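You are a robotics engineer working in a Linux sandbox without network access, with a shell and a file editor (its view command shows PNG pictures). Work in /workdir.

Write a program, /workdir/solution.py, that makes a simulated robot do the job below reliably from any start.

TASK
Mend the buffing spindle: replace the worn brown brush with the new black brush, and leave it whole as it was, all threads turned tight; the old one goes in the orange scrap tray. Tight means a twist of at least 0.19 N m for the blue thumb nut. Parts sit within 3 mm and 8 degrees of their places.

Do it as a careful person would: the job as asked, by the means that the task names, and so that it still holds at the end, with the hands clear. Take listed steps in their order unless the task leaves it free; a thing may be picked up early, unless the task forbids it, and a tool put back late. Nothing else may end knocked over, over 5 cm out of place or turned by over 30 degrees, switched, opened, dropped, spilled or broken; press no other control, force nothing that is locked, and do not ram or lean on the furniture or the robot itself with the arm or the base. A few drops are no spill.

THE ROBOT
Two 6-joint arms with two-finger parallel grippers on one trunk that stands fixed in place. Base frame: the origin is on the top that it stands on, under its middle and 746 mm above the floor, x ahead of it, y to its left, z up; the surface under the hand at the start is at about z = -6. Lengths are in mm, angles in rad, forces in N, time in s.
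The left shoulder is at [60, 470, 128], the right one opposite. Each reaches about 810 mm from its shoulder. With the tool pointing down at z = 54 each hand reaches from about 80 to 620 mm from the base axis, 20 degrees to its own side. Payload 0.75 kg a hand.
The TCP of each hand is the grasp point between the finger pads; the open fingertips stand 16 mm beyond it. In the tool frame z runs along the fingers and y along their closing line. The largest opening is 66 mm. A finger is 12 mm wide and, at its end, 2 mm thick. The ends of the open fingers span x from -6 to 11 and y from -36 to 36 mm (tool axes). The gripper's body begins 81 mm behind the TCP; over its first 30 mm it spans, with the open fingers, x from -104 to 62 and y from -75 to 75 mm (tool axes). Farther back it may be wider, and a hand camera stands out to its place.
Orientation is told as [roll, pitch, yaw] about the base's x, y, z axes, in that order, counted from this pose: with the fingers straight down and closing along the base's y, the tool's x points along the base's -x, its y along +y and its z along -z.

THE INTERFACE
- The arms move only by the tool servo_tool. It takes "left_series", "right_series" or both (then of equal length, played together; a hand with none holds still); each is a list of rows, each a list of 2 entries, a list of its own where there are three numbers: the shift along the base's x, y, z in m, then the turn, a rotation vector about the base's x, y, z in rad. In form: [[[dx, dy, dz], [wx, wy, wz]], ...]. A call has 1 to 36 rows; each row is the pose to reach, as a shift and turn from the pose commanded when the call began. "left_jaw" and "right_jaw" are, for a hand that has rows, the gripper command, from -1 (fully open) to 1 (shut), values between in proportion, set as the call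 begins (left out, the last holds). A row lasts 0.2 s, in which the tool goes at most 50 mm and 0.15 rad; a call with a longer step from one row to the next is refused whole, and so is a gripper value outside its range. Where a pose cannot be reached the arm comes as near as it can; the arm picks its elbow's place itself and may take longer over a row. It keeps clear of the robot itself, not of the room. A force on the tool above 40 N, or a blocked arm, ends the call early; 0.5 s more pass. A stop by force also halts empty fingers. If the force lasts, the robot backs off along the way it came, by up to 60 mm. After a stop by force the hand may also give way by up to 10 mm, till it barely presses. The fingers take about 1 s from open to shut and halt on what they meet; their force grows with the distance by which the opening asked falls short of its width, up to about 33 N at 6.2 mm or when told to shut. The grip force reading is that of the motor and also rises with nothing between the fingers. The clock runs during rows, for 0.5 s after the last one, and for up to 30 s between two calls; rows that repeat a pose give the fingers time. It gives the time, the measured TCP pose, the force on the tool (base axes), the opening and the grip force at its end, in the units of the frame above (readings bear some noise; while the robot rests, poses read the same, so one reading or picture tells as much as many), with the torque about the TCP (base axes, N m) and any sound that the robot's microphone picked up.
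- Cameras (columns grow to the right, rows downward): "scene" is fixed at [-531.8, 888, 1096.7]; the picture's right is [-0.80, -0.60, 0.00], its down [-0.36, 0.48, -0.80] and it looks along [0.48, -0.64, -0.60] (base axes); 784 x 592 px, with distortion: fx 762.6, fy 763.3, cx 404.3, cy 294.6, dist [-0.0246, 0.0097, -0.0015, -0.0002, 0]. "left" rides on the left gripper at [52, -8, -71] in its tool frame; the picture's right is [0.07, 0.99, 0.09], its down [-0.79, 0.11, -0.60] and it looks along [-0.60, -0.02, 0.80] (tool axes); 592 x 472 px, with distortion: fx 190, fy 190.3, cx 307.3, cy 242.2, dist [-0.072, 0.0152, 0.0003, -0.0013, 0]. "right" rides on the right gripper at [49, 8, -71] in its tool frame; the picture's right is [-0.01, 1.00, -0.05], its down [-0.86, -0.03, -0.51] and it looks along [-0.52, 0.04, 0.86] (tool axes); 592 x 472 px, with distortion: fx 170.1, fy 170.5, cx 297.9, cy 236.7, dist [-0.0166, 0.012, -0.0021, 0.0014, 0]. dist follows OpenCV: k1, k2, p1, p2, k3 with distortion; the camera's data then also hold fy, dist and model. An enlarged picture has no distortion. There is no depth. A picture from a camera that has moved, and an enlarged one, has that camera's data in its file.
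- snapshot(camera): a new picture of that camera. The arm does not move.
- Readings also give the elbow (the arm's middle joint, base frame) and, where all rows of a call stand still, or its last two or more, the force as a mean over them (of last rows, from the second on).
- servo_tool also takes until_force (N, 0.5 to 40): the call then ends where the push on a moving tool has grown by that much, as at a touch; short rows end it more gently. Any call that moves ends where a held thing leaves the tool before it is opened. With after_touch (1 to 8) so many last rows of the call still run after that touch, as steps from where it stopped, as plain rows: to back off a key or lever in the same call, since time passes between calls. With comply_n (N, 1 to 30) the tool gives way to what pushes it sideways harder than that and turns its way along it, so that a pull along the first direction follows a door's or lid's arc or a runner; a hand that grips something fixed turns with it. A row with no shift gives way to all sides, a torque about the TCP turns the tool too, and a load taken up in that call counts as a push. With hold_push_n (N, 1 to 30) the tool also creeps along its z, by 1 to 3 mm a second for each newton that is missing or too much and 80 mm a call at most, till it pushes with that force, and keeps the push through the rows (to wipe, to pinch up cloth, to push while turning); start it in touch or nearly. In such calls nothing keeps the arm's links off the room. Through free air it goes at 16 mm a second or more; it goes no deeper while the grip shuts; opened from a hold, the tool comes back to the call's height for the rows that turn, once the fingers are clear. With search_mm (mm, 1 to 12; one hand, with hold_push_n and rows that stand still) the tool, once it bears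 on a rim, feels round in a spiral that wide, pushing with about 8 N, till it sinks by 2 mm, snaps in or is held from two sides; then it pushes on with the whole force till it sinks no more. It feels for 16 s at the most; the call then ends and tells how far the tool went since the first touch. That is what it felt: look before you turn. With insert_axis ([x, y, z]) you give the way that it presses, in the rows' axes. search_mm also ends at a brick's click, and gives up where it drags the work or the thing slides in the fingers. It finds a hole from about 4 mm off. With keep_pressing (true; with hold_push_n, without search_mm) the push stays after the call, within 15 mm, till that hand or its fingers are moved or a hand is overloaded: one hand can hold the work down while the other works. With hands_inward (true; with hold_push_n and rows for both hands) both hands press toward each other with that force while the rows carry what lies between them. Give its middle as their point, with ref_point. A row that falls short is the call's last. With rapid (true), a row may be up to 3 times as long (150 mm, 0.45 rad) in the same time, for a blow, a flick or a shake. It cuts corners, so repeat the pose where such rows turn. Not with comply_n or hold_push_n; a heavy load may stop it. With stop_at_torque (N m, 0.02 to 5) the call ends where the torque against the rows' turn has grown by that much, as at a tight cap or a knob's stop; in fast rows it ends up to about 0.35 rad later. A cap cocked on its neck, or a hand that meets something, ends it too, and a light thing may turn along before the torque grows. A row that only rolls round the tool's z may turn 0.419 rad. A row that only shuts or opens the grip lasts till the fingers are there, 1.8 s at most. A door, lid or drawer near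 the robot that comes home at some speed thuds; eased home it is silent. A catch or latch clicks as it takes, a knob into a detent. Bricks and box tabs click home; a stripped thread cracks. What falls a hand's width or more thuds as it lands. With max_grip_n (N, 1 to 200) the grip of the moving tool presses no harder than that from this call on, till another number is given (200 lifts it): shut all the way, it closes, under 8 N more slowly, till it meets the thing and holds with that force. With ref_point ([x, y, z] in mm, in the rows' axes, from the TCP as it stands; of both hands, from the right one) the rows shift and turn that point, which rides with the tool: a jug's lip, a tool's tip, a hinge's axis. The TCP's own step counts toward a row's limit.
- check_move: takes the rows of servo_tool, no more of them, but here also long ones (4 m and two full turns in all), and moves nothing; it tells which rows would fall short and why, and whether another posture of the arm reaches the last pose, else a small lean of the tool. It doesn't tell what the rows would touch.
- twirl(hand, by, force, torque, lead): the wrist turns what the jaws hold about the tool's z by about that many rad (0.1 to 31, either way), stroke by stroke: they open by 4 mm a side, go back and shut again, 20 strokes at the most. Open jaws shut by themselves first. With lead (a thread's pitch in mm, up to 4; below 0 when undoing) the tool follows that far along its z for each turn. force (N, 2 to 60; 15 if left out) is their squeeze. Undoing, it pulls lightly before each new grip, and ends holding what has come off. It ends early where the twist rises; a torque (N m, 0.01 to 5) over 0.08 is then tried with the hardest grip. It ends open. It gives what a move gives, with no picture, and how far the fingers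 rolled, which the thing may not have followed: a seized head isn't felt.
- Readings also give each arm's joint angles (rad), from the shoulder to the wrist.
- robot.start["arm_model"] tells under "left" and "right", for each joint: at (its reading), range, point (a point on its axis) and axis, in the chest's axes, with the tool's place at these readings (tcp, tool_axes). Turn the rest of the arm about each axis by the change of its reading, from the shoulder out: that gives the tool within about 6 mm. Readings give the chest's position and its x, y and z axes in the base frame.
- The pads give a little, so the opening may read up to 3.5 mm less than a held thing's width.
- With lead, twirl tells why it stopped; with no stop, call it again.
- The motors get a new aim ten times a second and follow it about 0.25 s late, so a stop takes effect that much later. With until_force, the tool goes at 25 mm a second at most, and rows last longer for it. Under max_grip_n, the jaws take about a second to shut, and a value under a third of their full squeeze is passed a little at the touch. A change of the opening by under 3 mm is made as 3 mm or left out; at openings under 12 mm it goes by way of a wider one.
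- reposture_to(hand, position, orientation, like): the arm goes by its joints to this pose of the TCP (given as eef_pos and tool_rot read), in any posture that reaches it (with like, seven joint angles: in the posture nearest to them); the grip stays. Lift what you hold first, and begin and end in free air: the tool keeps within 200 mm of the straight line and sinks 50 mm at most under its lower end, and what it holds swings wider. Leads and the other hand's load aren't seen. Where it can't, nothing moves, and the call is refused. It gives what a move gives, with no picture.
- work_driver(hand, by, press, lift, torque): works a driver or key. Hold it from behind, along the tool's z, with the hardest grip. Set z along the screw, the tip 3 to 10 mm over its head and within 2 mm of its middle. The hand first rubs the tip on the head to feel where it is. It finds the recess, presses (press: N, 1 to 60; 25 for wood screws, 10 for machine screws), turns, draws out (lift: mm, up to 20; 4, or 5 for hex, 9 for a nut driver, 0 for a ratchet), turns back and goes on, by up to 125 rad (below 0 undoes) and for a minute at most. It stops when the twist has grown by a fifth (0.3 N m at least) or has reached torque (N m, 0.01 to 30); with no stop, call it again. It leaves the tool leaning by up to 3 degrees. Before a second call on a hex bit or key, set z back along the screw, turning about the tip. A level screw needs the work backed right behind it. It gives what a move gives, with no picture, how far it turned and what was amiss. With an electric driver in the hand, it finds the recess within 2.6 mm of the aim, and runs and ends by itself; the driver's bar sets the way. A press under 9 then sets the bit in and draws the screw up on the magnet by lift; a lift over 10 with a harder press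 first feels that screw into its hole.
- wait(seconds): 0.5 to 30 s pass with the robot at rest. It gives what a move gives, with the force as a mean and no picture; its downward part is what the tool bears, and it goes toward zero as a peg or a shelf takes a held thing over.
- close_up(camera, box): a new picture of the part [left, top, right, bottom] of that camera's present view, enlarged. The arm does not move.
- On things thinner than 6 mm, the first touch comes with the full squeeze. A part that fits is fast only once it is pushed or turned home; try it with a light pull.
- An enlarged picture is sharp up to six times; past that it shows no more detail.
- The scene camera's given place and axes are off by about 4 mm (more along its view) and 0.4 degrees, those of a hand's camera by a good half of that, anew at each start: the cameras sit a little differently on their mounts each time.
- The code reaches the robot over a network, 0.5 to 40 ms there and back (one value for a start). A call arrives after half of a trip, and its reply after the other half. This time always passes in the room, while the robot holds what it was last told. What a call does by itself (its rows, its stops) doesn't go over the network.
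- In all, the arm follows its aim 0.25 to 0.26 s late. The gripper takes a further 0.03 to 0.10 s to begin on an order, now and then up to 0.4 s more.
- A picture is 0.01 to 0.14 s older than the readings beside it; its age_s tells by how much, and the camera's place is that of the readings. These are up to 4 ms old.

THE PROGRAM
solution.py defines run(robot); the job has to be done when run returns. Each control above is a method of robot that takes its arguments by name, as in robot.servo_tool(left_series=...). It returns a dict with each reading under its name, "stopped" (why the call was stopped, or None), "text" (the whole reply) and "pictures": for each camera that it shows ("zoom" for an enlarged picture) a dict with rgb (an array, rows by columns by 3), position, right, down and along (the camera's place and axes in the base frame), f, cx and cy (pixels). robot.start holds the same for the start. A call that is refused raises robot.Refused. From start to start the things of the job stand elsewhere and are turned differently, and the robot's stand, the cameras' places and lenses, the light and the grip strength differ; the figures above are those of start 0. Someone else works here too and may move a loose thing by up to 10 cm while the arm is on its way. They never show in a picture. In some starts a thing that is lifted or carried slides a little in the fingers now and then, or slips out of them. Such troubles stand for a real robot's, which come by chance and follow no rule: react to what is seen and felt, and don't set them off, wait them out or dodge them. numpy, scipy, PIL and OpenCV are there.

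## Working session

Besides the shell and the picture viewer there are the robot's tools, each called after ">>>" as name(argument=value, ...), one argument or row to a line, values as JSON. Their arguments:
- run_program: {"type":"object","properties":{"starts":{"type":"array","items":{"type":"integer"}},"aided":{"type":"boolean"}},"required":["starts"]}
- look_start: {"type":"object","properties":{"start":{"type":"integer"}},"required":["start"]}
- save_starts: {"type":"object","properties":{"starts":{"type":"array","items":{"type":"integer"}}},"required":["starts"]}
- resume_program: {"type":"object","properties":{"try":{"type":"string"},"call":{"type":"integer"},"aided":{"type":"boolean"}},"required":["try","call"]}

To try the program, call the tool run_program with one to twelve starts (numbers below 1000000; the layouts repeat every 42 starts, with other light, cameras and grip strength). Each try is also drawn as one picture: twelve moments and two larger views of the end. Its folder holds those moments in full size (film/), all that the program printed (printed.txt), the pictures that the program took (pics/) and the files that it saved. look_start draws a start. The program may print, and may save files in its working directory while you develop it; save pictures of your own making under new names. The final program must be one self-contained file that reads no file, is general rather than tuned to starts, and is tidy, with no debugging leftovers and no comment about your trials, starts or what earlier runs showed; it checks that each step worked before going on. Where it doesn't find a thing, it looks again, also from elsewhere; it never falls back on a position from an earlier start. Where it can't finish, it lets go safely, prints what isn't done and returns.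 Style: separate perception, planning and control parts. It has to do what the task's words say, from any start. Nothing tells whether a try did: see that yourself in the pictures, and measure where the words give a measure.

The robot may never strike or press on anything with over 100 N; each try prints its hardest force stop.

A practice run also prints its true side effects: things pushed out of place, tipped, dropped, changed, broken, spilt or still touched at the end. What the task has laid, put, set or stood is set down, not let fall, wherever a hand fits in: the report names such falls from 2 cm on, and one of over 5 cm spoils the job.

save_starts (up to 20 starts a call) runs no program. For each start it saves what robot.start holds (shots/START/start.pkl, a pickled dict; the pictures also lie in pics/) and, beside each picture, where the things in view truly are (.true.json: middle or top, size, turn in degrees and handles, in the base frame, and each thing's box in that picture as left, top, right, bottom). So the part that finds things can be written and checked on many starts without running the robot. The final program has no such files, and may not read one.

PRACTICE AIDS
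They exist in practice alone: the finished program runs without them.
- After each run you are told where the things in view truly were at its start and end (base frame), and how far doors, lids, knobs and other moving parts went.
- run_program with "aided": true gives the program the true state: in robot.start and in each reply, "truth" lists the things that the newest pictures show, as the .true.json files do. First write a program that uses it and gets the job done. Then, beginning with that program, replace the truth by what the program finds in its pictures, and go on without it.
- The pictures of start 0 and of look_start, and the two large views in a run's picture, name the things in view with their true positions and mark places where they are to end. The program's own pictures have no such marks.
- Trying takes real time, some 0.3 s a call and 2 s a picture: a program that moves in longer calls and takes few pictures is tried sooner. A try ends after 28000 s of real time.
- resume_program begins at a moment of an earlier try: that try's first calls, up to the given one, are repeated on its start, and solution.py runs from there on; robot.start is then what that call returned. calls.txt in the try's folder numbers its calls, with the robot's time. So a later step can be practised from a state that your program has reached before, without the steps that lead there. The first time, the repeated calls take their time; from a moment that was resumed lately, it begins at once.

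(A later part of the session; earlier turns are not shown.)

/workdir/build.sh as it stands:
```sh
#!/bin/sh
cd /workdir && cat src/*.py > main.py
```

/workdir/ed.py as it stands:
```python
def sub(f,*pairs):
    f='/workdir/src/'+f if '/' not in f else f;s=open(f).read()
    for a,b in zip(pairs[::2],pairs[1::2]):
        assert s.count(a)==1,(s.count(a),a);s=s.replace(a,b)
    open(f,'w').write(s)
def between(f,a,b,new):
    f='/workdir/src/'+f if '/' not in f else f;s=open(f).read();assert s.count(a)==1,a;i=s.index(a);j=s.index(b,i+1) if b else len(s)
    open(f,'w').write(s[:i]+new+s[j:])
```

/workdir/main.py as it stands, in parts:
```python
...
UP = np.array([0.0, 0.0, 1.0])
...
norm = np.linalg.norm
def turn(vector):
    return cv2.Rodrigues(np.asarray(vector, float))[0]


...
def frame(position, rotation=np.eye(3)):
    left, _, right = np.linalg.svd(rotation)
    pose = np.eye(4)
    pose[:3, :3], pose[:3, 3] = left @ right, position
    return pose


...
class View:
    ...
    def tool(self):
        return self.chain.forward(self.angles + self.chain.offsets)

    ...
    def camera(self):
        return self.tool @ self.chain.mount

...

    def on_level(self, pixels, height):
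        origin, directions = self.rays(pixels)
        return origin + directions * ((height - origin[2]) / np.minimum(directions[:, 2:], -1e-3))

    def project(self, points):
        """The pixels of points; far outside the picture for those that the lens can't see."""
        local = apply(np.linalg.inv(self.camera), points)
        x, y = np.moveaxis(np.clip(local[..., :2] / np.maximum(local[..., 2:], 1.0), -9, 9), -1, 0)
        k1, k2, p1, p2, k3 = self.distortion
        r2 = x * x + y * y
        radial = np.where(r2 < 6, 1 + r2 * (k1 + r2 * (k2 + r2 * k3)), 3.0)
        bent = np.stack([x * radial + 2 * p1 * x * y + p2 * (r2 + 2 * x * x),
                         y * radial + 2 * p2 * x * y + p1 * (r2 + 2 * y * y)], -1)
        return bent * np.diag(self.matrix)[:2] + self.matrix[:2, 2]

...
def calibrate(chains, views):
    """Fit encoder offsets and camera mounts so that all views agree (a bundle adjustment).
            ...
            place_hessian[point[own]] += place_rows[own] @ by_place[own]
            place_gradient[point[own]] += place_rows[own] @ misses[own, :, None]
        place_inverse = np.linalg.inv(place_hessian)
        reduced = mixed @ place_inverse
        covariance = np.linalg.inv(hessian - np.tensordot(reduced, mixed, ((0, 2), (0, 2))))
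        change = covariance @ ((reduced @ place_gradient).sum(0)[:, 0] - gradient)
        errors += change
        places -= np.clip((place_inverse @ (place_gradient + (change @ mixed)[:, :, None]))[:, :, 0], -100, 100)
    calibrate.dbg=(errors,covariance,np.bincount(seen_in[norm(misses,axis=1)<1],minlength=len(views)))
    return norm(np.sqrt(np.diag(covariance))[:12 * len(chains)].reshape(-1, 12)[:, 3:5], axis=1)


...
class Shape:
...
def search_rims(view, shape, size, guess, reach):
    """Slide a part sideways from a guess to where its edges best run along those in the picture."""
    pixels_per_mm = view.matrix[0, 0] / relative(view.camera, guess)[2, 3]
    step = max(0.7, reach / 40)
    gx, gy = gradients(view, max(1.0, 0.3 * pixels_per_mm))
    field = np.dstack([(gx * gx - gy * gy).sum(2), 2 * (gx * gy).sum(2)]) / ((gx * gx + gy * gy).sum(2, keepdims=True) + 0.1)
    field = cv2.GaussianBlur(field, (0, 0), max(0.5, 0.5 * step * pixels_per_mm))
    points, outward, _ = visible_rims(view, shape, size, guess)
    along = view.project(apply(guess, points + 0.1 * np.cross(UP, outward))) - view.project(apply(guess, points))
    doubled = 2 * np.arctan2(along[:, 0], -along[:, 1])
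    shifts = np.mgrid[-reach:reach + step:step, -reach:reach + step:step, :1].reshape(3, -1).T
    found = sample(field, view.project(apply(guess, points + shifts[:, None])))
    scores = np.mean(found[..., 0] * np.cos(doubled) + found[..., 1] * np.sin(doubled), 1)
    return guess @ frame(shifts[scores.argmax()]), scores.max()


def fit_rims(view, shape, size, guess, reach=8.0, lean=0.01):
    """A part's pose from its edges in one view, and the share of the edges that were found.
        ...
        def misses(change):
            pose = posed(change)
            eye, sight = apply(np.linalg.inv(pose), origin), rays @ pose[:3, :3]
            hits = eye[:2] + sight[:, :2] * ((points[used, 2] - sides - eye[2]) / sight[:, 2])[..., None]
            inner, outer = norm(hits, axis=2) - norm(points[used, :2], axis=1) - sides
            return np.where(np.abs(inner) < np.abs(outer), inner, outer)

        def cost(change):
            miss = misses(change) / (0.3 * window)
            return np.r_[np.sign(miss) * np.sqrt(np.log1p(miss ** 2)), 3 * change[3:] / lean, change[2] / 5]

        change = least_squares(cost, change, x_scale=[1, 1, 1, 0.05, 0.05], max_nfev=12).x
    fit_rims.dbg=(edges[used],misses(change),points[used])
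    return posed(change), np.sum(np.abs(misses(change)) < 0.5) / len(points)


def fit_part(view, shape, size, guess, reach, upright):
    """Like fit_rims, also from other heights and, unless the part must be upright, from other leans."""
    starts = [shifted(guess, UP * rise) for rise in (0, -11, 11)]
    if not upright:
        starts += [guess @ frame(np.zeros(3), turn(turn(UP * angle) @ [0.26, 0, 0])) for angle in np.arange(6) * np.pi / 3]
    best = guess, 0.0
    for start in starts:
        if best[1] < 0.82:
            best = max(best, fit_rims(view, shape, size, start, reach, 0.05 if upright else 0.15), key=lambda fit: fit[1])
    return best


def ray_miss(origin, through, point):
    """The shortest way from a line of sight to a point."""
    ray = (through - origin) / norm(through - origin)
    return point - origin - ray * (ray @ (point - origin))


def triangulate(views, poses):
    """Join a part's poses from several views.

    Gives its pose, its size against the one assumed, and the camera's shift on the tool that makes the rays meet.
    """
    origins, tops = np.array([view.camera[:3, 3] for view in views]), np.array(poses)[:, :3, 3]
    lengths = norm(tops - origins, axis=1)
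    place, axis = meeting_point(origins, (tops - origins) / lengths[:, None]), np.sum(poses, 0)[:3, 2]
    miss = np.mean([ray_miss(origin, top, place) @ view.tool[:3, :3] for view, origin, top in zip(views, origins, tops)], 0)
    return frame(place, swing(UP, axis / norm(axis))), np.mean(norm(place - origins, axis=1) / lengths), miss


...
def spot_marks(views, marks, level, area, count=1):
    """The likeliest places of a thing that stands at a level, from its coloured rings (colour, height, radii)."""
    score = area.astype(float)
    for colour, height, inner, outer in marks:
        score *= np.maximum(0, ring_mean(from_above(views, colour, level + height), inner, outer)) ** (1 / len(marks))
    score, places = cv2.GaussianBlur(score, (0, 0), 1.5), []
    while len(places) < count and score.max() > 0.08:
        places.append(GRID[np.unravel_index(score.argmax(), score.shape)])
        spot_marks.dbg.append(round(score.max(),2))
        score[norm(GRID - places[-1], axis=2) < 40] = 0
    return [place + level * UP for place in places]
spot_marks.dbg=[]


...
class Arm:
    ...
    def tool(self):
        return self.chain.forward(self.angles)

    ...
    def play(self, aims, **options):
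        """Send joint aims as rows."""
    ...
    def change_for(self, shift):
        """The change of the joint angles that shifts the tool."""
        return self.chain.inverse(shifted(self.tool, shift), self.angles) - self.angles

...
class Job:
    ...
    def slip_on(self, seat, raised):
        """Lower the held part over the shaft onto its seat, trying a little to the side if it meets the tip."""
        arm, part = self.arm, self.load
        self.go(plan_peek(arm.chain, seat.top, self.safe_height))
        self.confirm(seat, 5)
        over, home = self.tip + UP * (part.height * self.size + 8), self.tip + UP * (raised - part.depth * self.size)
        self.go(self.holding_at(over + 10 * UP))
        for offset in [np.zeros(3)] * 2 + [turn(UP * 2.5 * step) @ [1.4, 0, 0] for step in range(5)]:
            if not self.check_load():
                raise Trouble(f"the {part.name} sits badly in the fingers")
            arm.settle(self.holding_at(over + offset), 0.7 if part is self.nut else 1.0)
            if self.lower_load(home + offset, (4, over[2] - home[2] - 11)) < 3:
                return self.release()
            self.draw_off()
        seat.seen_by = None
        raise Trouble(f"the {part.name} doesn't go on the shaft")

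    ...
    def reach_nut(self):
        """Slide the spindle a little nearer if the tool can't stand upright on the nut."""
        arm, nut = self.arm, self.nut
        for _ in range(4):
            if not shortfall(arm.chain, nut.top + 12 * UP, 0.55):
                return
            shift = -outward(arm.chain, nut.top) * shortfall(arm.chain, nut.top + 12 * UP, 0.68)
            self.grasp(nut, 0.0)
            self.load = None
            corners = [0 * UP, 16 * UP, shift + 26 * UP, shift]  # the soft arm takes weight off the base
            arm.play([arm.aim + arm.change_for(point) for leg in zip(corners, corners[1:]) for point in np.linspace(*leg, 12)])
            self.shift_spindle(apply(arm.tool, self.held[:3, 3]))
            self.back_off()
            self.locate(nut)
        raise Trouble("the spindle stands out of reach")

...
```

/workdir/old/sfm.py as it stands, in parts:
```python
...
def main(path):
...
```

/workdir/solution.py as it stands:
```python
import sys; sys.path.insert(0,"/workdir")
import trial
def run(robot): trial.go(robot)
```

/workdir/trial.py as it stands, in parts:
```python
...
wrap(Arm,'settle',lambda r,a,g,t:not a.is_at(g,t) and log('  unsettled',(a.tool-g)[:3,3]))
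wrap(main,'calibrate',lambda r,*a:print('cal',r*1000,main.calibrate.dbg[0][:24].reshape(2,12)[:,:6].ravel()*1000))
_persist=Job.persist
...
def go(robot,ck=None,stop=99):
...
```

```bash
cd /workdir; cp -r src old/src_031; python - <<'E'
from ed import *
between('b_views.py','    def on_level(','    def project(','')
between('b_views.py','    calibrate.dbg=','    return norm(np.sqrt(np.diag(covariance))','')
sub('c_rims.py','    fit_rims.dbg=(edges[used],misses(change),points[used])\n','',
'''    field = np.dstack([(gx * gx - gy * gy).sum(2), 2 * (gx * gy).sum(2)]) / ((gx * gx + gy * gy).sum(2, keepdims=True) + 0.1)
    field = cv2.GaussianBlur(field,''','''    xx, yy, xy = (gx * gx).sum(2), (gy * gy).sum(2), (gx * gy).sum(2)
    field = np.dstack([xx - yy, 2 * xy]) / (xx + yy + 0.1)[..., None]
    field = cv2.GaussianBlur(field,''',
'''        starts += [guess @ frame(np.zeros(3), turn(turn(UP * angle) @ [0.26, 0, 0])) for angle in np.arange(6) * np.pi / 3]
    best = guess, 0.0
''','''        starts += [guess @ frame(0 * UP, turn(turn(UP * sixth * np.pi / 3) @ [0.26, 0, 0])) for sixth in range(6)]
    best, lean = (guess, 0.0), 0.05 if upright else 0.15
''','reach, 0.05 if upright else 0.15), key','reach, lean), key',
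'''    miss = np.mean([ray_miss(origin, top, place) @ view.tool[:3, :3] for view, origin, top in zip(views, origins, tops)], 0)
''','''    miss = np.mean([ray_miss(view.camera[:3, 3], top, place) @ view.tool[:3, :3] for view, top in zip(views, tops)], 0)
''')
sub('d_colours.py','        spot_marks.dbg.append(round(score.max(),2))\n','','spot_marks.dbg=[]\n','')
sub('g_job.py','(4, over[2] - home[2] - 11)) < 3:','(4, over[2] - home[2] - 11)) < (3 if part is self.nut else 5):')
sub('/workdir/trial.py',"print('cal',r*1000,main.calibrate.dbg[0][:24].reshape(2,12)[:,:6].ravel()*1000)","print('cal',r*1000,*[c.offsets*1000 for c in a[0]])")
E
./build.sh; awk 'length>120{print FILENAME":"FNR": "length}' src/*.py; python -m pyflakes main.py 2>&1 | head; python -c "import main"; cp main.py solution.py; grep -c dbg solution.py
```

```text
src/g_job.py:437: 127
python3.13: No module named pyflakes
0
```

```bash
cd /workdir; python - <<'E'
from ed import *
sub('g_job.py','''            arm.play([arm.aim + arm.change_for(point) for leg in zip(corners, corners[1:]) for point in np.linspace(*leg, 12)])
''','''            path = np.vstack([np.linspace(*leg, 12) for leg in zip(corners, corners[1:])])
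            arm.play([arm.aim + arm.change_for(point) for point in path])
''')
E
./build.sh; python -c "import main"; cp main.py solution.py
```

```text
(no output)
```

>>> run_program(
  starts=[84,86,88,91,92,94,95,96,99,100,102,104],
)

```text
start 84: the program ran to its end; ended at 1020 s after 706 calls; force stops 0; side effects: none; picture: runs/032_start84/film.png
truly, at the start (base frame, mm): buffing spindle middle [387.0, -50.0, 65.0], turned -119.0 degrees; cotton buffing wheel middle [387.0, -50.0, 36.0], turned -119.0 degrees; new black brush middle [317.0, 126.0, 24.0], turned -168.0 degrees; clamp flange middle [387.0, -50.0, 112.0], turned -119.0 degrees; blue thumb nut middle [387.0, -50.0, 127.0], turned -119.0 degrees; worn brown brush middle [387.0, -50.0, 83.0], turned -119.0 degrees; scrap top [284.0, -303.0, -2.0], turned -76.0 degrees; brush board middle [340.0, 142.0, 5.0], turned -102.0 degrees; orange scrap tray middle [284.0, -303.0, 9.0], turned -76.0 degrees; leaflet middle [566.0, -158.0, 126.0], turned -94.0 degrees; red plug middle [182.0, -544.0, 0.0], turned 49.0 degrees; white plug middle [292.0, 464.0, 0.0], turned 103.0 degrees
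truly, at the end (base frame, mm): buffing spindle middle [384.0, -52.0, 65.0], turned -118.0 degrees; cotton buffing wheel middle [384.0, -52.0, 36.0], turned -118.0 degrees; new black brush middle [384.0, -51.0, 83.0], turned 159.0 degrees; clamp flange middle [384.0, -51.0, 112.0], turned -111.0 degrees; blue thumb nut middle [384.0, -52.0, 127.0], turned 142.0 degrees; worn brown brush middle [286.0, -299.0, 20.0], turned -141.0 degrees; scrap top [284.0, -303.0, -2.0], turned -76.0 degrees; orange scrap tray middle [284.0, -303.0, 9.0], turned -76.0 degrees; white plug middle [292.0, 464.0, 0.0], turned 103.0 degrees; white plug middle [213.0, 511.0, 0.0], turned 107.0 degrees; red plug middle [182.0, -544.0, 0.0], turned 49.0 degrees; white lead middle [319.0, 531.0, -2.0]; red plug middle [152.0, -592.0, 0.0], turned -125.0 degrees; red lead middle [247.0, -616.0, -4.0]; brush board middle [340.0, 143.0, 5.0], turned -102.0 degrees; leaflet middle [566.0, -158.0, 126.0], turned -94.0 degrees
The spindle is mended.

start 86: the program ran to its end; ended at 893 s after 646 calls; force stops 0; side effects: none; picture: runs/032_start86/film.png
truly, at the start (base frame, mm): buffing spindle middle [259.0, 29.0, 64.0], turned -99.0 degrees; cotton buffing wheel middle [259.0, 29.0, 36.0], turned -99.0 degrees; new black brush middle [330.0, 138.0, 24.0], turned -142.0 degrees; clamp flange middle [259.0, 29.0, 110.0], turned -99.0 degrees; blue thumb nut middle [259.0, 29.0, 125.0], turned -99.0 degrees; worn brown brush middle [259.0, 29.0, 82.0], turned -99.0 degrees; scrap top [361.0, -247.0, -2.0], turned -109.0 degrees; brush board middle [381.0, 178.0, 4.0], turned -99.0 degrees; orange scrap tray middle [361.0, -247.0, 9.0], turned -109.0 degrees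; leaflet middle [589.0, 33.0, 126.0], turned -95.0 degrees
truly, at the end (base frame, mm): buffing spindle middle [259.0, 28.0, 64.0], turned -100.0 degrees; cotton buffing wheel middle [259.0, 28.0, 36.0], turned -100.0 degrees; new black brush middle [259.0, 28.0, 82.0], turned -158.0 degrees; clamp flange middle [259.0, 29.0, 110.0], turned -84.0 degrees; blue thumb nut middle [259.0, 28.0, 125.0], turned -52.0 degrees; worn brown brush middle [362.0, -247.0, 19.0], turned -127.0 degrees; scrap top [361.0, -247.0, -2.0], turned -109.0 degrees; white plug middle [267.0, 514.0, -1.0], turned -103.0 degrees; orange scrap tray middle [361.0, -247.0, 9.0], turned -109.0 degrees; red plug middle [213.0, -544.0, -1.0], turned -101.0 degrees; white plug middle [268.0, 554.0, -1.0], turned 145.0 degrees; white lead middle [361.0, 531.0, -4.0]; red lead middle [299.0, -571.0, -4.0]; red plug middle [201.0, -583.0, -1.0], turned -82.0 degrees; brush board middle [381.0, 178.0, 4.0], turned -99.0 degrees
The spindle is mended.

start 88: the program ran to its end; ended at 983 s after 666 calls; force stops 0; side effects: none; picture: runs/032_start88/film.png
truly, at the start (base frame, mm): buffing spindle middle [404.0, 84.0, 70.0], turned -130.0 degrees; cotton buffing wheel middle [404.0, 84.0, 40.0], turned -130.0 degrees; steel spacer middle [404.0, 84.0, 61.0], turned -130.0 degrees; new black brush middle [343.0, 377.0, 28.0], turned -150.0 degrees; clamp flange middle [404.0, 84.0, 118.0], turned -130.0 degrees; blue thumb nut middle [404.0, 84.0, 135.0], turned -86.0 degrees; worn brown brush middle [404.0, 84.0, 89.0], turned -130.0 degrees; scrap top [304.0, -99.0, 1.0], turned -89.0 degrees; orange scrap tray middle [304.0, -99.0, 12.0], turned -89.0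 degrees; brush board middle [292.0, 323.0, 8.0], turned -99.0 degrees; leaflet middle [595.0, 159.0, 129.0], turned -87.0 degrees; red plug middle [222.0, -433.0, 2.0], turned 122.0 degrees
truly, at the end (base frame, mm): buffing spindle middle [402.0, 85.0, 70.0], turned -131.0 degrees; cotton buffing wheel middle [402.0, 85.0, 40.0], turned -131.0 degrees; steel spacer middle [402.0, 85.0, 61.0], turned -131.0 degrees; new black brush middle [402.0, 86.0, 89.0], turned 177.0 degrees; clamp flange middle [402.0, 85.0, 118.0], turned -117.0 degrees; blue thumb nut middle [402.0, 85.0, 134.0], turned 4.0 degrees; worn brown brush middle [307.0, -95.0, 23.0], turned -163.0 degrees; scrap top [304.0, -99.0, 1.0], turned -89.0 degrees; red plug middle [222.0, -433.0, 2.0], turned 122.0 degrees; red plug middle [235.0, -465.0, 2.0], turned 68.0 degrees; brush board middle [292.0, 323.0, 8.0], turned -99.0 degrees; red lead middle [319.0, -448.0, -1.0]; orange scrap tray middle [304.0, -99.0, 12.0], turned -89.0 degrees; white lead middle [270.0, 684.0, -1.0]
The spindle is mended.

start 91: the program ran to its end; ended at 939 s after 652 calls; force stops 0; side effects: none; picture: runs/032_start91/film.png
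truly, at the start (base frame, mm): buffing spindle middle [374.0, 108.0, 70.0], turned -93.0 degrees; cotton buffing wheel middle [374.0, 108.0, 42.0], turned -93.0 degrees; steel spacer middle [374.0, 108.0, 61.0], turned -93.0 degrees; new black brush middle [319.0, 312.0, 30.0], turned -164.0 degrees; clamp flange middle [374.0, 108.0, 117.0], turned -93.0 degrees; blue thumb nut middle [374.0, 108.0, 132.0], turned -93.0 degrees; worn brown brush middle [374.0, 108.0, 88.0], turned -93.0 degrees; scrap top [393.0, -67.0, 4.0], turned -82.0 degrees; orange scrap tray middle [393.0, -67.0, 16.0], turned -82.0 degrees; brush board middle [346.0, 303.0, 10.0], turned -74.0 degrees; leaflet middle [588.0, 127.0, 132.0], turned -83.0 degrees; red lead middle [371.0, -393.0, 2.0]
truly, at the end (base frame, mm): buffing spindle middle [374.0, 108.0, 70.0], turned -93.0 degrees; cotton buffing wheel middle [374.0, 108.0, 42.0], turned -93.0 degrees; new black brush middle [374.0, 108.0, 88.0], turned 174.0 degrees; clamp flange middle [374.0, 108.0, 117.0], turned -95.0 degrees; blue thumb nut middle [374.0, 108.0, 132.0], turned 55.0 degrees; worn brown brush middle [398.0, -61.0, 25.0], turned -130.0 degrees; scrap top [393.0, -67.0, 4.0], turned -82.0 degrees; red plug middle [266.0, -422.0, 5.0], turned -142.0 degrees; red plug middle [309.0, -415.0, 7.0], turned 172.0 degrees; brush board middle [346.0, 303.0, 10.0], turned -74.0 degrees; red lead middle [371.0, -393.0, 2.0]; white plug middle [147.0, 603.0, 5.0], turned -62.0 degrees; white lead middle [231.0, 653.0, 2.0]; orange scrap tray middle [393.0, -67.0, 16.0], turned -82.0 degrees
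The spindle is mended.

start 92: the program ran to its end; ended at 884 s after 625 calls; force stops 0; side effects: none; picture: runs/032_start92/film.png
truly, at the start (base frame, mm): buffing spindle middle [206.0, 41.0, 66.0], turned -144.0 degrees; cotton buffing wheel middle [206.0, 41.0, 38.0], turned -144.0 degrees; steel spacer middle [206.0, 41.0, 58.0], turned -144.0 degrees; new black brush middle [386.0, 269.0, 26.0], turned 23.0 degrees; clamp flange middle [206.0, 41.0, 112.0], turned -144.0 degrees; blue thumb nut middle [206.0, 41.0, 128.0], turned -144.0 degrees; worn brown brush middle [206.0, 41.0, 85.0], turned -144.0 degrees; scrap top [310.0, -179.0, 0.0], turned -92.0 degrees; orange scrap tray middle [310.0, -179.0, 12.0], turned -92.0 degrees; brush board middle [354.0, 242.0, 7.0], turned -110.0 degrees; leaflet middle [569.0, -36.0, 129.0], turned -97.0 degrees; red plug middle [197.0, -444.0, 2.0], turned 28.0 degrees; red lead middle [286.0, -481.0, -1.0]
truly, at the end (base frame, mm): buffing spindle middle [206.0, 41.0, 66.0], turned -144.0 degrees; cotton buffing wheel middle [206.0, 41.0, 38.0], turned -143.0 degrees; steel spacer middle [206.0, 41.0, 58.0], turned -143.0 degrees; new black brush middle [206.0, 41.0, 85.0], turned -16.0 degrees; clamp flange middle [206.0, 41.0, 112.0], turned -140.0 degrees; blue thumb nut middle [206.0, 41.0, 128.0], turned -108.0 degrees; worn brown brush middle [313.0, -176.0, 22.0], turned -166.0 degrees; scrap top [310.0, -179.0, 0.0], turned -92.0 degrees; red plug middle [197.0, -444.0, 2.0], turned 28.0 degrees; red lead middle [286.0, -481.0, -1.0]; brush board middle [354.0, 242.0, 7.0], turned -110.0 degrees; red plug middle [224.0, -561.0, 2.0], turned 131.0 degrees; white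 plug middle [261.0, 562.0, 2.0], turned -111.0 degrees; orange scrap tray middle [310.0, -179.0, 12.0], turned -92.0 degrees; white lead middle [365.0, 552.0, -2.0]; white plug middle [305.0, 627.0, 2.0], turned -137.0 degrees
Trouble in mounting the nut: the thumb nut isn't where it was
The spindle is mended.

start 94: the program ran to its end; ended at 932 s after 639 calls; force stops 0; side effects: none; picture: runs/032_start94/film.png
truly, at the start (base frame, mm): buffing spindle middle [299.0, 124.0, 64.0], turned -99.0 degrees; cotton buffing wheel middle [299.0, 124.0, 36.0], turned -99.0 degrees; steel spacer middle [299.0, 124.0, 56.0], turned -99.0 degrees; new black brush middle [391.0, 270.0, 24.0], turned 174.0 degrees; clamp flange middle [299.0, 124.0, 110.0], turned -99.0 degrees; blue thumb nut middle [299.0, 124.0, 128.0], turned -118.0 degrees; worn brown brush middle [299.0, 124.0, 83.0], turned -99.0 degrees; scrap top [335.0, -124.0, -1.0], turned -98.0 degrees; orange scrap tray middle [335.0, -124.0, 9.0], turned -98.0 degrees; leaflet middle [612.0, -9.0, 127.0], turned -84.0 degrees; brush board middle [366.0, 321.0, 5.0], turned -98.0 degrees; red plug middle [260.0, -409.0, 1.0], turned 89.0 degrees
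truly, at the end (base frame, mm): buffing spindle middle [299.0, 127.0, 64.0], turned -95.0 degrees; cotton buffing wheel middle [299.0, 127.0, 36.0], turned -95.0 degrees; steel spacer middle [299.0, 127.0, 56.0], turned -94.0 degrees; new black brush middle [299.0, 126.0, 83.0], turned 153.0 degrees; clamp flange middle [299.0, 127.0, 110.0], turned -97.0 degrees; blue thumb nut middle [299.0, 127.0, 125.0], turned 123.0 degrees; worn brown brush middle [344.0, -125.0, 20.0], turned -144.0 degrees; scrap top [335.0, -124.0, -1.0], turned -98.0 degrees; red plug middle [260.0, -409.0, 1.0], turned 89.0 degrees; red plug middle [245.0, -482.0, 1.0], turned -84.0 degrees; red lead middle [345.0, -447.0, -3.0]; brush board middle [366.0, 321.0, 5.0], turned -98.0 degrees; orange scrap tray middle [335.0, -124.0, 9.0], turned -98.0 degrees
The spindle is mended.

start 95: the program ran to its end; ended at 937 s after 636 calls; force stops 0; side effects: none; picture: runs/032_start95/film.png
truly, at the start (base frame, mm): buffing spindle middle [342.0, 132.0, 66.0], turned -33.0 degrees; cotton buffing wheel middle [342.0, 132.0, 38.0], turned -33.0 degrees; new black brush middle [301.0, 327.0, 26.0], turned -16.0 degrees; clamp flange middle [342.0, 132.0, 112.0], turned -33.0 degrees; blue thumb nut middle [342.0, 132.0, 127.0], turned -33.0 degrees; worn brown brush middle [342.0, 132.0, 84.0], turned -33.0 degrees; scrap top [333.0, -145.0, 0.0], turned -80.0 degrees; brush board middle [301.0, 327.0, 7.0], turned -97.0 degrees; orange scrap tray middle [333.0, -145.0, 11.0], turned -80.0 degrees; leaflet middle [582.0, 117.0, 129.0], turned -90.0 degrees; white plug middle [252.0, 600.0, 2.0], turned -71.0 degrees; white plug middle [221.0, 600.0, 2.0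], turned -154.0 degrees; red lead middle [371.0, -399.0, -1.0]
truly, at the end (base frame, mm): buffing spindle middle [342.0, 131.0, 66.0], turned -33.0 degrees; cotton buffing wheel middle [342.0, 131.0, 38.0], turned -33.0 degrees; new black brush middle [341.0, 131.0, 84.0], turned -31.0 degrees; clamp flange middle [342.0, 131.0, 112.0], turned -31.0 degrees; blue thumb nut middle [342.0, 131.0, 127.0], turned 157.0 degrees; worn brown brush middle [335.0, -146.0, 22.0], turned -87.0 degrees; scrap top [333.0, -145.0, 0.0], turned -80.0 degrees; red plug middle [287.0, -422.0, 2.0], turned -62.0 degrees; red plug middle [284.0, -448.0, 2.0], turned -77.0 degrees; brush board middle [299.0, 328.0, 7.0], turned -97.0 degrees; red lead middle [371.0, -399.0, -1.0]; orange scrap tray middle [333.0, -145.0, 11.0], turned -80.0 degrees
The spindle is mended.

start 96: the program ran to its end; ended at 892 s after 631 calls; force stops 0; side effects: none; picture: runs/032_start96/film.png
truly, at the start (base frame, mm): buffing spindle middle [311.0, -75.0, 64.0], turned -99.0 degrees; cotton buffing wheel middle [311.0, -75.0, 34.0], turned -99.0 degrees; steel spacer middle [311.0, -75.0, 55.0], turned -99.0 degrees; new black brush middle [443.0, 217.0, 22.0], turned 86.0 degrees; clamp flange middle [311.0, -75.0, 113.0], turned -99.0 degrees; blue thumb nut middle [311.0, -75.0, 130.0], turned 179.0 degrees; worn brown brush middle [311.0, -75.0, 83.0], turned -99.0 degrees; scrap top [343.0, -304.0, -6.0], turned -80.0 degrees; white plug middle [314.0, 490.0, -4.0], turned 121.0 degrees; white plug middle [279.0, 539.0, -4.0], turned 94.0 degrees; orange scrap tray middle [343.0, -304.0, 5.0], turned -80.0 degrees; white lead middle [380.0, 550.0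, -8.0]
truly, at the end (base frame, mm): buffing spindle middle [311.0, -75.0, 64.0], turned -99.0 degrees; cotton buffing wheel middle [311.0, -75.0, 34.0], turned -99.0 degrees; steel spacer middle [312.0, -75.0, 55.0], turned -100.0 degrees; new black brush middle [312.0, -74.0, 83.0], turned 29.0 degrees; clamp flange middle [312.0, -75.0, 113.0], turned -101.0 degrees; blue thumb nut middle [311.0, -75.0, 129.0], turned 9.0 degrees; worn brown brush middle [345.0, -303.0, 17.0], turned -119.0 degrees; scrap top [343.0, -304.0, -6.0], turned -80.0 degrees; orange scrap tray middle [343.0, -304.0, 5.0], turned -80.0 degrees; white plug middle [314.0, 490.0, -4.0], turned 121.0 degrees; white plug middle [279.0, 539.0, -4.0], turned 94.0 degrees; red lead middle [291.0, -550.0, -8.0]; red plug middle [177.0, -558.0, -4.0], turned 154.0 degrees; white lead middle [380.0, 550.0, -8.0]; brush board middle [411.0, 158.0, 1.0], turned -98.0 degrees; red plug middle [258.0, -639.0, -4.0], turned 111.0 degrees
The spindle is mended.

start 99: the program ran to its end; ended at 955 s after 676 calls; force stops 0; side effects: none; picture: runs/032_start99/film.png
truly, at the start (base frame, mm): buffing spindle middle [298.0, 92.0, 66.0], turned -86.0 degrees; cotton buffing wheel middle [298.0, 92.0, 37.0], turned -86.0 degrees; steel spacer middle [298.0, 92.0, 57.0], turned -86.0 degrees; new black brush middle [336.0, 288.0, 24.0], turned 136.0 degrees; clamp flange middle [298.0, 92.0, 115.0], turned -86.0 degrees; blue thumb nut middle [298.0, 92.0, 131.0], turned -86.0 degrees; worn brown brush middle [298.0, 92.0, 86.0], turned -86.0 degrees; scrap top [372.0, -156.0, -3.0], turned -71.0 degrees; orange scrap tray middle [372.0, -156.0, 9.0], turned -71.0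 degrees; brush board middle [382.0, 308.0, 4.0], turned -113.0 degrees; leaflet middle [605.0, 45.0, 125.0], turned -91.0 degrees; red lead middle [269.0, -450.0, -5.0]
truly, at the end (base frame, mm): buffing spindle middle [299.0, 92.0, 66.0], turned -86.0 degrees; cotton buffing wheel middle [299.0, 92.0, 37.0], turned -86.0 degrees; steel spacer middle [299.0, 92.0, 57.0], turned -86.0 degrees; new black brush middle [299.0, 92.0, 86.0], turned 118.0 degrees; clamp flange middle [299.0, 92.0, 115.0], turned -80.0 degrees; blue thumb nut middle [299.0, 92.0, 131.0], turned 105.0 degrees; worn brown brush middle [375.0, -152.0, 19.0], turned -139.0 degrees; scrap top [372.0, -156.0, -3.0], turned -71.0 degrees; red plug middle [168.0, -417.0, -2.0], turned 73.0 degrees; red lead middle [269.0, -450.0, -5.0]; red plug middle [195.0, -522.0, -2.0], turned -70.0 degrees; brush board middle [382.0, 308.0, 4.0], turned -113.0 degrees; white plug middle [306.0, 558.0, -2.0], turned -59.0 degrees; orange scrap tray middle [372.0, -156.0, 9.0], turned -71.0 degrees; white plug middle [285.0, 618.0, -2.0], turned -65.0 degrees; white lead middle [377.0, 636.0, -5.0]
The spindle is mended.

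start 100: the program ran to its end; ended at 862 s after 589 calls; force stops 0; side effects: none; picture: runs/032_start100/film.png
truly, at the start (base frame, mm): buffing spindle middle [258.0, 52.0, 65.0], turned -121.0 degrees; cotton buffing wheel middle [258.0, 52.0, 37.0], turned -121.0 degrees; steel spacer middle [258.0, 52.0, 56.0], turned -121.0 degrees; new black brush middle [402.0, 251.0, 25.0], turned 95.0 degrees; clamp flange middle [258.0, 52.0, 111.0], turned -121.0 degrees; blue thumb nut middle [258.0, 52.0, 127.0], turned 65.0 degrees; worn brown brush middle [258.0, 52.0, 83.0], turned -121.0 degrees; scrap top [279.0, -165.0, -1.0], turned -95.0 degrees; brush board middle [355.0, 286.0, 6.0], turned -105.0 degrees; orange scrap tray middle [279.0, -165.0, 9.0], turned -95.0 degrees; leaflet middle [568.0, 63.0, 128.0], turned -92.0 degrees; red plug middle [182.0, -399.0, 1.0], turned 87.0 degrees
truly, at the end (base frame, mm): buffing spindle middle [256.0, 51.0, 65.0], turned -122.0 degrees; cotton buffing wheel middle [256.0, 51.0, 37.0], turned -121.0 degrees; steel spacer middle [256.0, 51.0, 56.0], turned -121.0 degrees; new black brush middle [256.0, 52.0, 83.0], turned 55.0 degrees; clamp flange middle [256.0, 51.0, 111.0], turned -132.0 degrees; blue thumb nut middle [256.0, 51.0, 126.0], turned 11.0 degrees; worn brown brush middle [281.0, -163.0, 20.0], turned -127.0 degrees; scrap top [279.0, -165.0, -1.0], turned -95.0 degrees; red plug middle [182.0, -399.0, 1.0], turned 87.0 degrees; red lead middle [278.0, -445.0, -3.0]; red plug middle [192.0, -486.0, 1.0], turned 94.0 degrees; brush board middle [355.0, 286.0, 6.0], turned -105.0 degrees; orange scrap tray middle [279.0, -165.0, 9.0], turned -95.0 degrees; white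 lead middle [318.0, 579.0, -3.0]; white plug middle [234.0, 617.0, 1.0], turned -107.0 degrees
The spindle is mended.

start 102: the program ran to its end; ended at 1089 s after 885 calls; force stops 0; side effects: none; picture: runs/032_start102/film.png
truly, at the start (base frame, mm): buffing spindle middle [253.0, 21.0, 67.0], turned -58.0 degrees; cotton buffing wheel middle [253.0, 21.0, 38.0], turned -58.0 degrees; new black brush middle [393.0, 293.0, 26.0], turned 167.0 degrees; clamp flange middle [253.0, 21.0, 114.0], turned -58.0 degrees; blue thumb nut middle [253.0, 21.0, 132.0], turned -137.0 degrees; worn brown brush middle [253.0, 21.0, 86.0], turned -58.0 degrees; scrap top [331.0, -156.0, -1.0], turned -56.0 degrees; brush board middle [393.0, 254.0, 6.0], turned -78.0 degrees; orange scrap tray middle [331.0, -156.0, 11.0], turned -56.0 degrees; leaflet middle [594.0, 63.0, 128.0], turned -86.0 degrees; red plug middle [255.0, -434.0, 1.0], turned 45.0 degrees; red plug middle [193.0, -498.0, 1.0], turned 68.0 degrees
truly, at the end (base frame, mm): buffing spindle middle [253.0, 20.0, 67.0], turned -59.0 degrees; cotton buffing wheel middle [253.0, 20.0, 38.0], turned -58.0 degrees; new black brush middle [253.0, 20.0, 86.0], turned 131.0 degrees; clamp flange middle [253.0, 20.0, 114.0], turned -44.0 degrees; blue thumb nut middle [253.0, 20.0, 131.0], turned 117.0 degrees; worn brown brush middle [329.0, -153.0, 21.0], turned -82.0 degrees; scrap top [331.0, -156.0, -1.0], turned -56.0 degrees; red plug middle [255.0, -434.0, 1.0], turned 45.0 degrees; red plug middle [193.0, -498.0, 1.0], turned 68.0 degrees; red lead middle [296.0, -525.0, -3.0]; brush board middle [393.0, 254.0, 6.0], turned -78.0 degrees; orange scrap tray middle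 [331.0, -156.0, 11.0], turned -56.0 degrees; white plug middle [248.0, 607.0, 1.0], turned -102.0 degrees; white plug middle [248.0, 647.0, 1.0], turned 145.0 degrees; white lead middle [343.0, 626.0, -2.0]
Trouble in tightening the nut: the nut isn't tight yet
Trouble in tightening the nut: the nut isn't tight yet
Trouble in tightening the nut: the nut isn't tight yet
Trouble in tightening the nut: the nut isn't tight yet
Trouble in tightening the nut: the nut isn't tight yet
Not done: tightening the nut

start 104: the program ran to its end; ended at 923 s after 629 calls; force stops 0; side effects: none; picture: runs/032_start104/film.png
truly, at the start (base frame, mm): buffing spindle middle [219.0, 54.0, 68.0], turned -58.0 degrees; cotton buffing wheel middle [219.0, 54.0, 40.0], turned -58.0 degrees; steel spacer middle [219.0, 54.0, 59.0], turned -58.0 degrees; new black brush middle [380.0, 287.0, 27.0], turned 11.0 degrees; clamp flange middle [219.0, 54.0, 116.0], turned -58.0 degrees; blue thumb nut middle [219.0, 54.0, 131.0], turned -58.0 degrees; worn brown brush middle [219.0, 54.0, 87.0], turned -58.0 degrees; scrap top [294.0, -118.0, 1.0], turned -94.0 degrees; orange scrap tray middle [294.0, -118.0, 13.0], turned -94.0 degrees; brush board middle [340.0, 309.0, 8.0], turned -80.0 degrees; leaflet middle [589.0, 122.0, 129.0], turned -91.0 degrees
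truly, at the end (base frame, mm): buffing spindle middle [220.0, 52.0, 68.0], turned -58.0 degrees; cotton buffing wheel middle [220.0, 52.0, 40.0], turned -58.0 degrees; steel spacer middle [220.0, 52.0, 59.0], turned -57.0 degrees; new black brush middle [220.0, 52.0, 87.0], turned -29.0 degrees; clamp flange middle [220.0, 52.0, 116.0], turned -46.0 degrees; blue thumb nut middle [220.0, 52.0, 131.0], turned 52.0 degrees; worn brown brush middle [295.0, -114.0, 23.0], turned -73.0 degrees; scrap top [294.0, -118.0, 1.0], turned -94.0 degrees; red plug middle [230.0, -415.0, 2.0], turned 173.0 degrees; brush board middle [337.0, 311.0, 8.0], turned -80.0 degrees; red lead middle [300.0, -489.0, -1.0]; red plug middle [195.0, -509.0, 2.0], turned -97.0 degrees; white plug middle [250.0, 576.0, 2.0], turned -124.0 degrees; white plug middle [238.0, 592.0, 2.0], turned 143.0 degrees; orange scrap tray middle [294.0, -118.0, 13.0], turned -94.0 degrees; white lead middle [331.0, 616.0, -1.0]
Trouble in mounting the new brush: stopped in row 4 (left hand): the held thing left the tool; the commanded pose is now the measured one
The spindle is mended.
```

```bash
cd /workdir; ls runs/032_start102 runs/032_start102/film; ls runs/032_start102/pics | tail -30 | tr '\n' ' '; tail -260 runs/032_start102/calls.txt | head -40 | cut -c1-200
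```

```text
runs/032_start102:
calls.txt
film
film.png
pics
printed.txt
solution.py

runs/032_start102/film:
00_0s.png
01_39s.png
02_85s.png
03_134s.png
04_193s.png
05_271s.png
06_378s.png
07_517s.png
08_706s.png
09_826s.png
10_965s.png
11_1089s.png
648_zoom.json 648_zoom.png 652_zoom.json 652_zoom.png 655_zoom.json 655_zoom.png 721_zoom.json 721_zoom.png 723_zoom.json 723_zoom.png 727_zoom.json 727_zoom.png 730_zoom.json 730_zoom.png 794_zoom.json 794_zoom.png 797_zoom.json 797_zoom.png 801_zoom.json 801_zoom.png 804_zoom.json 804_zoom.png 868_zoom.json 868_zoom.png 870_zoom.json 870_zoom.png 874_zoom.json 874_zoom.png 877_zoom.json 877_zoom.png 626 868.2 s servo_tool
627 869.0 s servo_tool
628 869.7 s servo_tool
629 870.4 s servo_tool
630 871.1 s servo_tool
631 871.9 s servo_tool
632 872.6 s servo_tool
633 873.3 s servo_tool
634 874.0 s servo_tool
635 874.8 s servo_tool
636 875.5 s servo_tool
637 876.2 s servo_tool
638 876.9 s servo_tool
639 877.6 s servo_tool
640 878.4 s servo_tool
641 879.1 s servo_tool
642 879.8 s servo_tool
643 880.7 s servo_tool
644 881.4 s servo_tool
645 882.1 s servo_tool
646 882.8 s servo_tool
647 883.6 s servo_tool
648 884.3 s servo_tool
649 885.0 s servo_tool
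650 885.7 s servo_tool
651 886.5 s servo_tool
652 887.2 s servo_tool
653 887.9 s servo_tool
654 888.6 s servo_tool
655 889.4 s servo_tool
656 890.1 s servo_tool
657 890.8 s servo_tool
658 891.5 s servo_tool
659 892.3 s servo_tool
660 893.0 s servo_tool
661 894.1 s servo_tool
662 895.5 s servo_tool
663 896.8 s servo_tool
664 897.9 s servo_tool
665 898.8 s servo_tool
```

View /workdir/runs/032_start102/film.png

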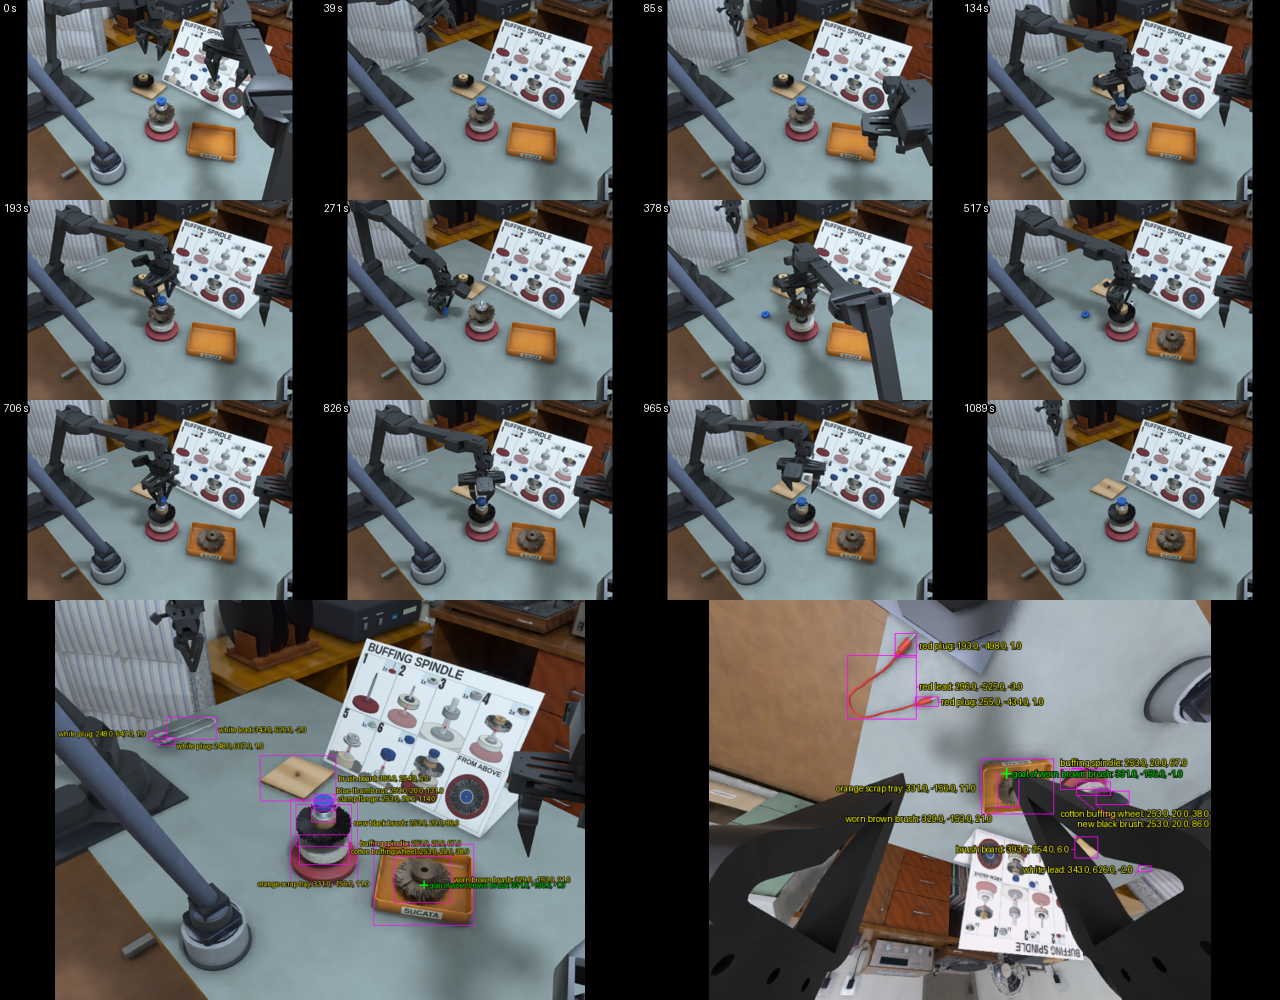

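```bash
cd /workdir; cat > stub.py <<'E'
import sys; sys.path.insert(0,"/workdir")
import trial
def run(robot): trial.go(robot)
E
cp stub.py solution.py
```

```text
(no output)
```

>>> run_program(
  starts=[102],
  aided=true,
)

```text
start 102: the program ran to its end; ended at 884 s after 622 calls; force stops 0; side effects: none; picture: runs/033_start102/film.png
truly, at the start (base frame, mm): buffing spindle middle [253.0, 21.0, 67.0], turned -58.0 degrees; cotton buffing wheel middle [253.0, 21.0, 38.0], turned -58.0 degrees; new black brush middle [393.0, 293.0, 26.0], turned 167.0 degrees; clamp flange middle [253.0, 21.0, 114.0], turned -58.0 degrees; blue thumb nut middle [253.0, 21.0, 132.0], turned -137.0 degrees; worn brown brush middle [253.0, 21.0, 86.0], turned -58.0 degrees; scrap top [331.0, -156.0, -1.0], turned -56.0 degrees; brush board middle [393.0, 254.0, 6.0], turned -78.0 degrees; orange scrap tray middle [331.0, -156.0, 11.0], turned -56.0 degrees; leaflet middle [594.0, 63.0, 128.0], turned -86.0 degrees; red plug middle [255.0, -434.0, 1.0], turned 45.0 degrees; red plug middle [193.0, -498.0, 1.0], turned 68.0 degrees
truly, at the end (base frame, mm): buffing spindle middle [253.0, 25.0, 67.0], turned -55.0 degrees; cotton buffing wheel middle [253.0, 25.0, 38.0], turned -54.0 degrees; new black brush middle [254.0, 25.0, 86.0], turned 134.0 degrees; clamp flange middle [254.0, 25.0, 114.0], turned -39.0 degrees; blue thumb nut middle [253.0, 25.0, 130.0], turned 131.0 degrees; worn brown brush middle [329.0, -152.0, 21.0], turned -58.0 degrees; scrap top [331.0, -156.0, -1.0], turned -56.0 degrees; red plug middle [255.0, -434.0, 1.0], turned 45.0 degrees; red plug middle [193.0, -498.0, 1.0], turned 68.0 degrees; red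 lead middle [296.0, -525.0, -3.0]; brush board middle [393.0, 254.0, 6.0], turned -78.0 degrees; orange scrap tray middle [331.0, -156.0, 11.0], turned -56.0 degrees; white plug middle [248.0, 607.0, 1.0], turned -102.0 degrees; white plug middle [248.0, 647.0, 1.0], turned 145.0 degrees; white lead middle [343.0, 626.0, -2.0]
```

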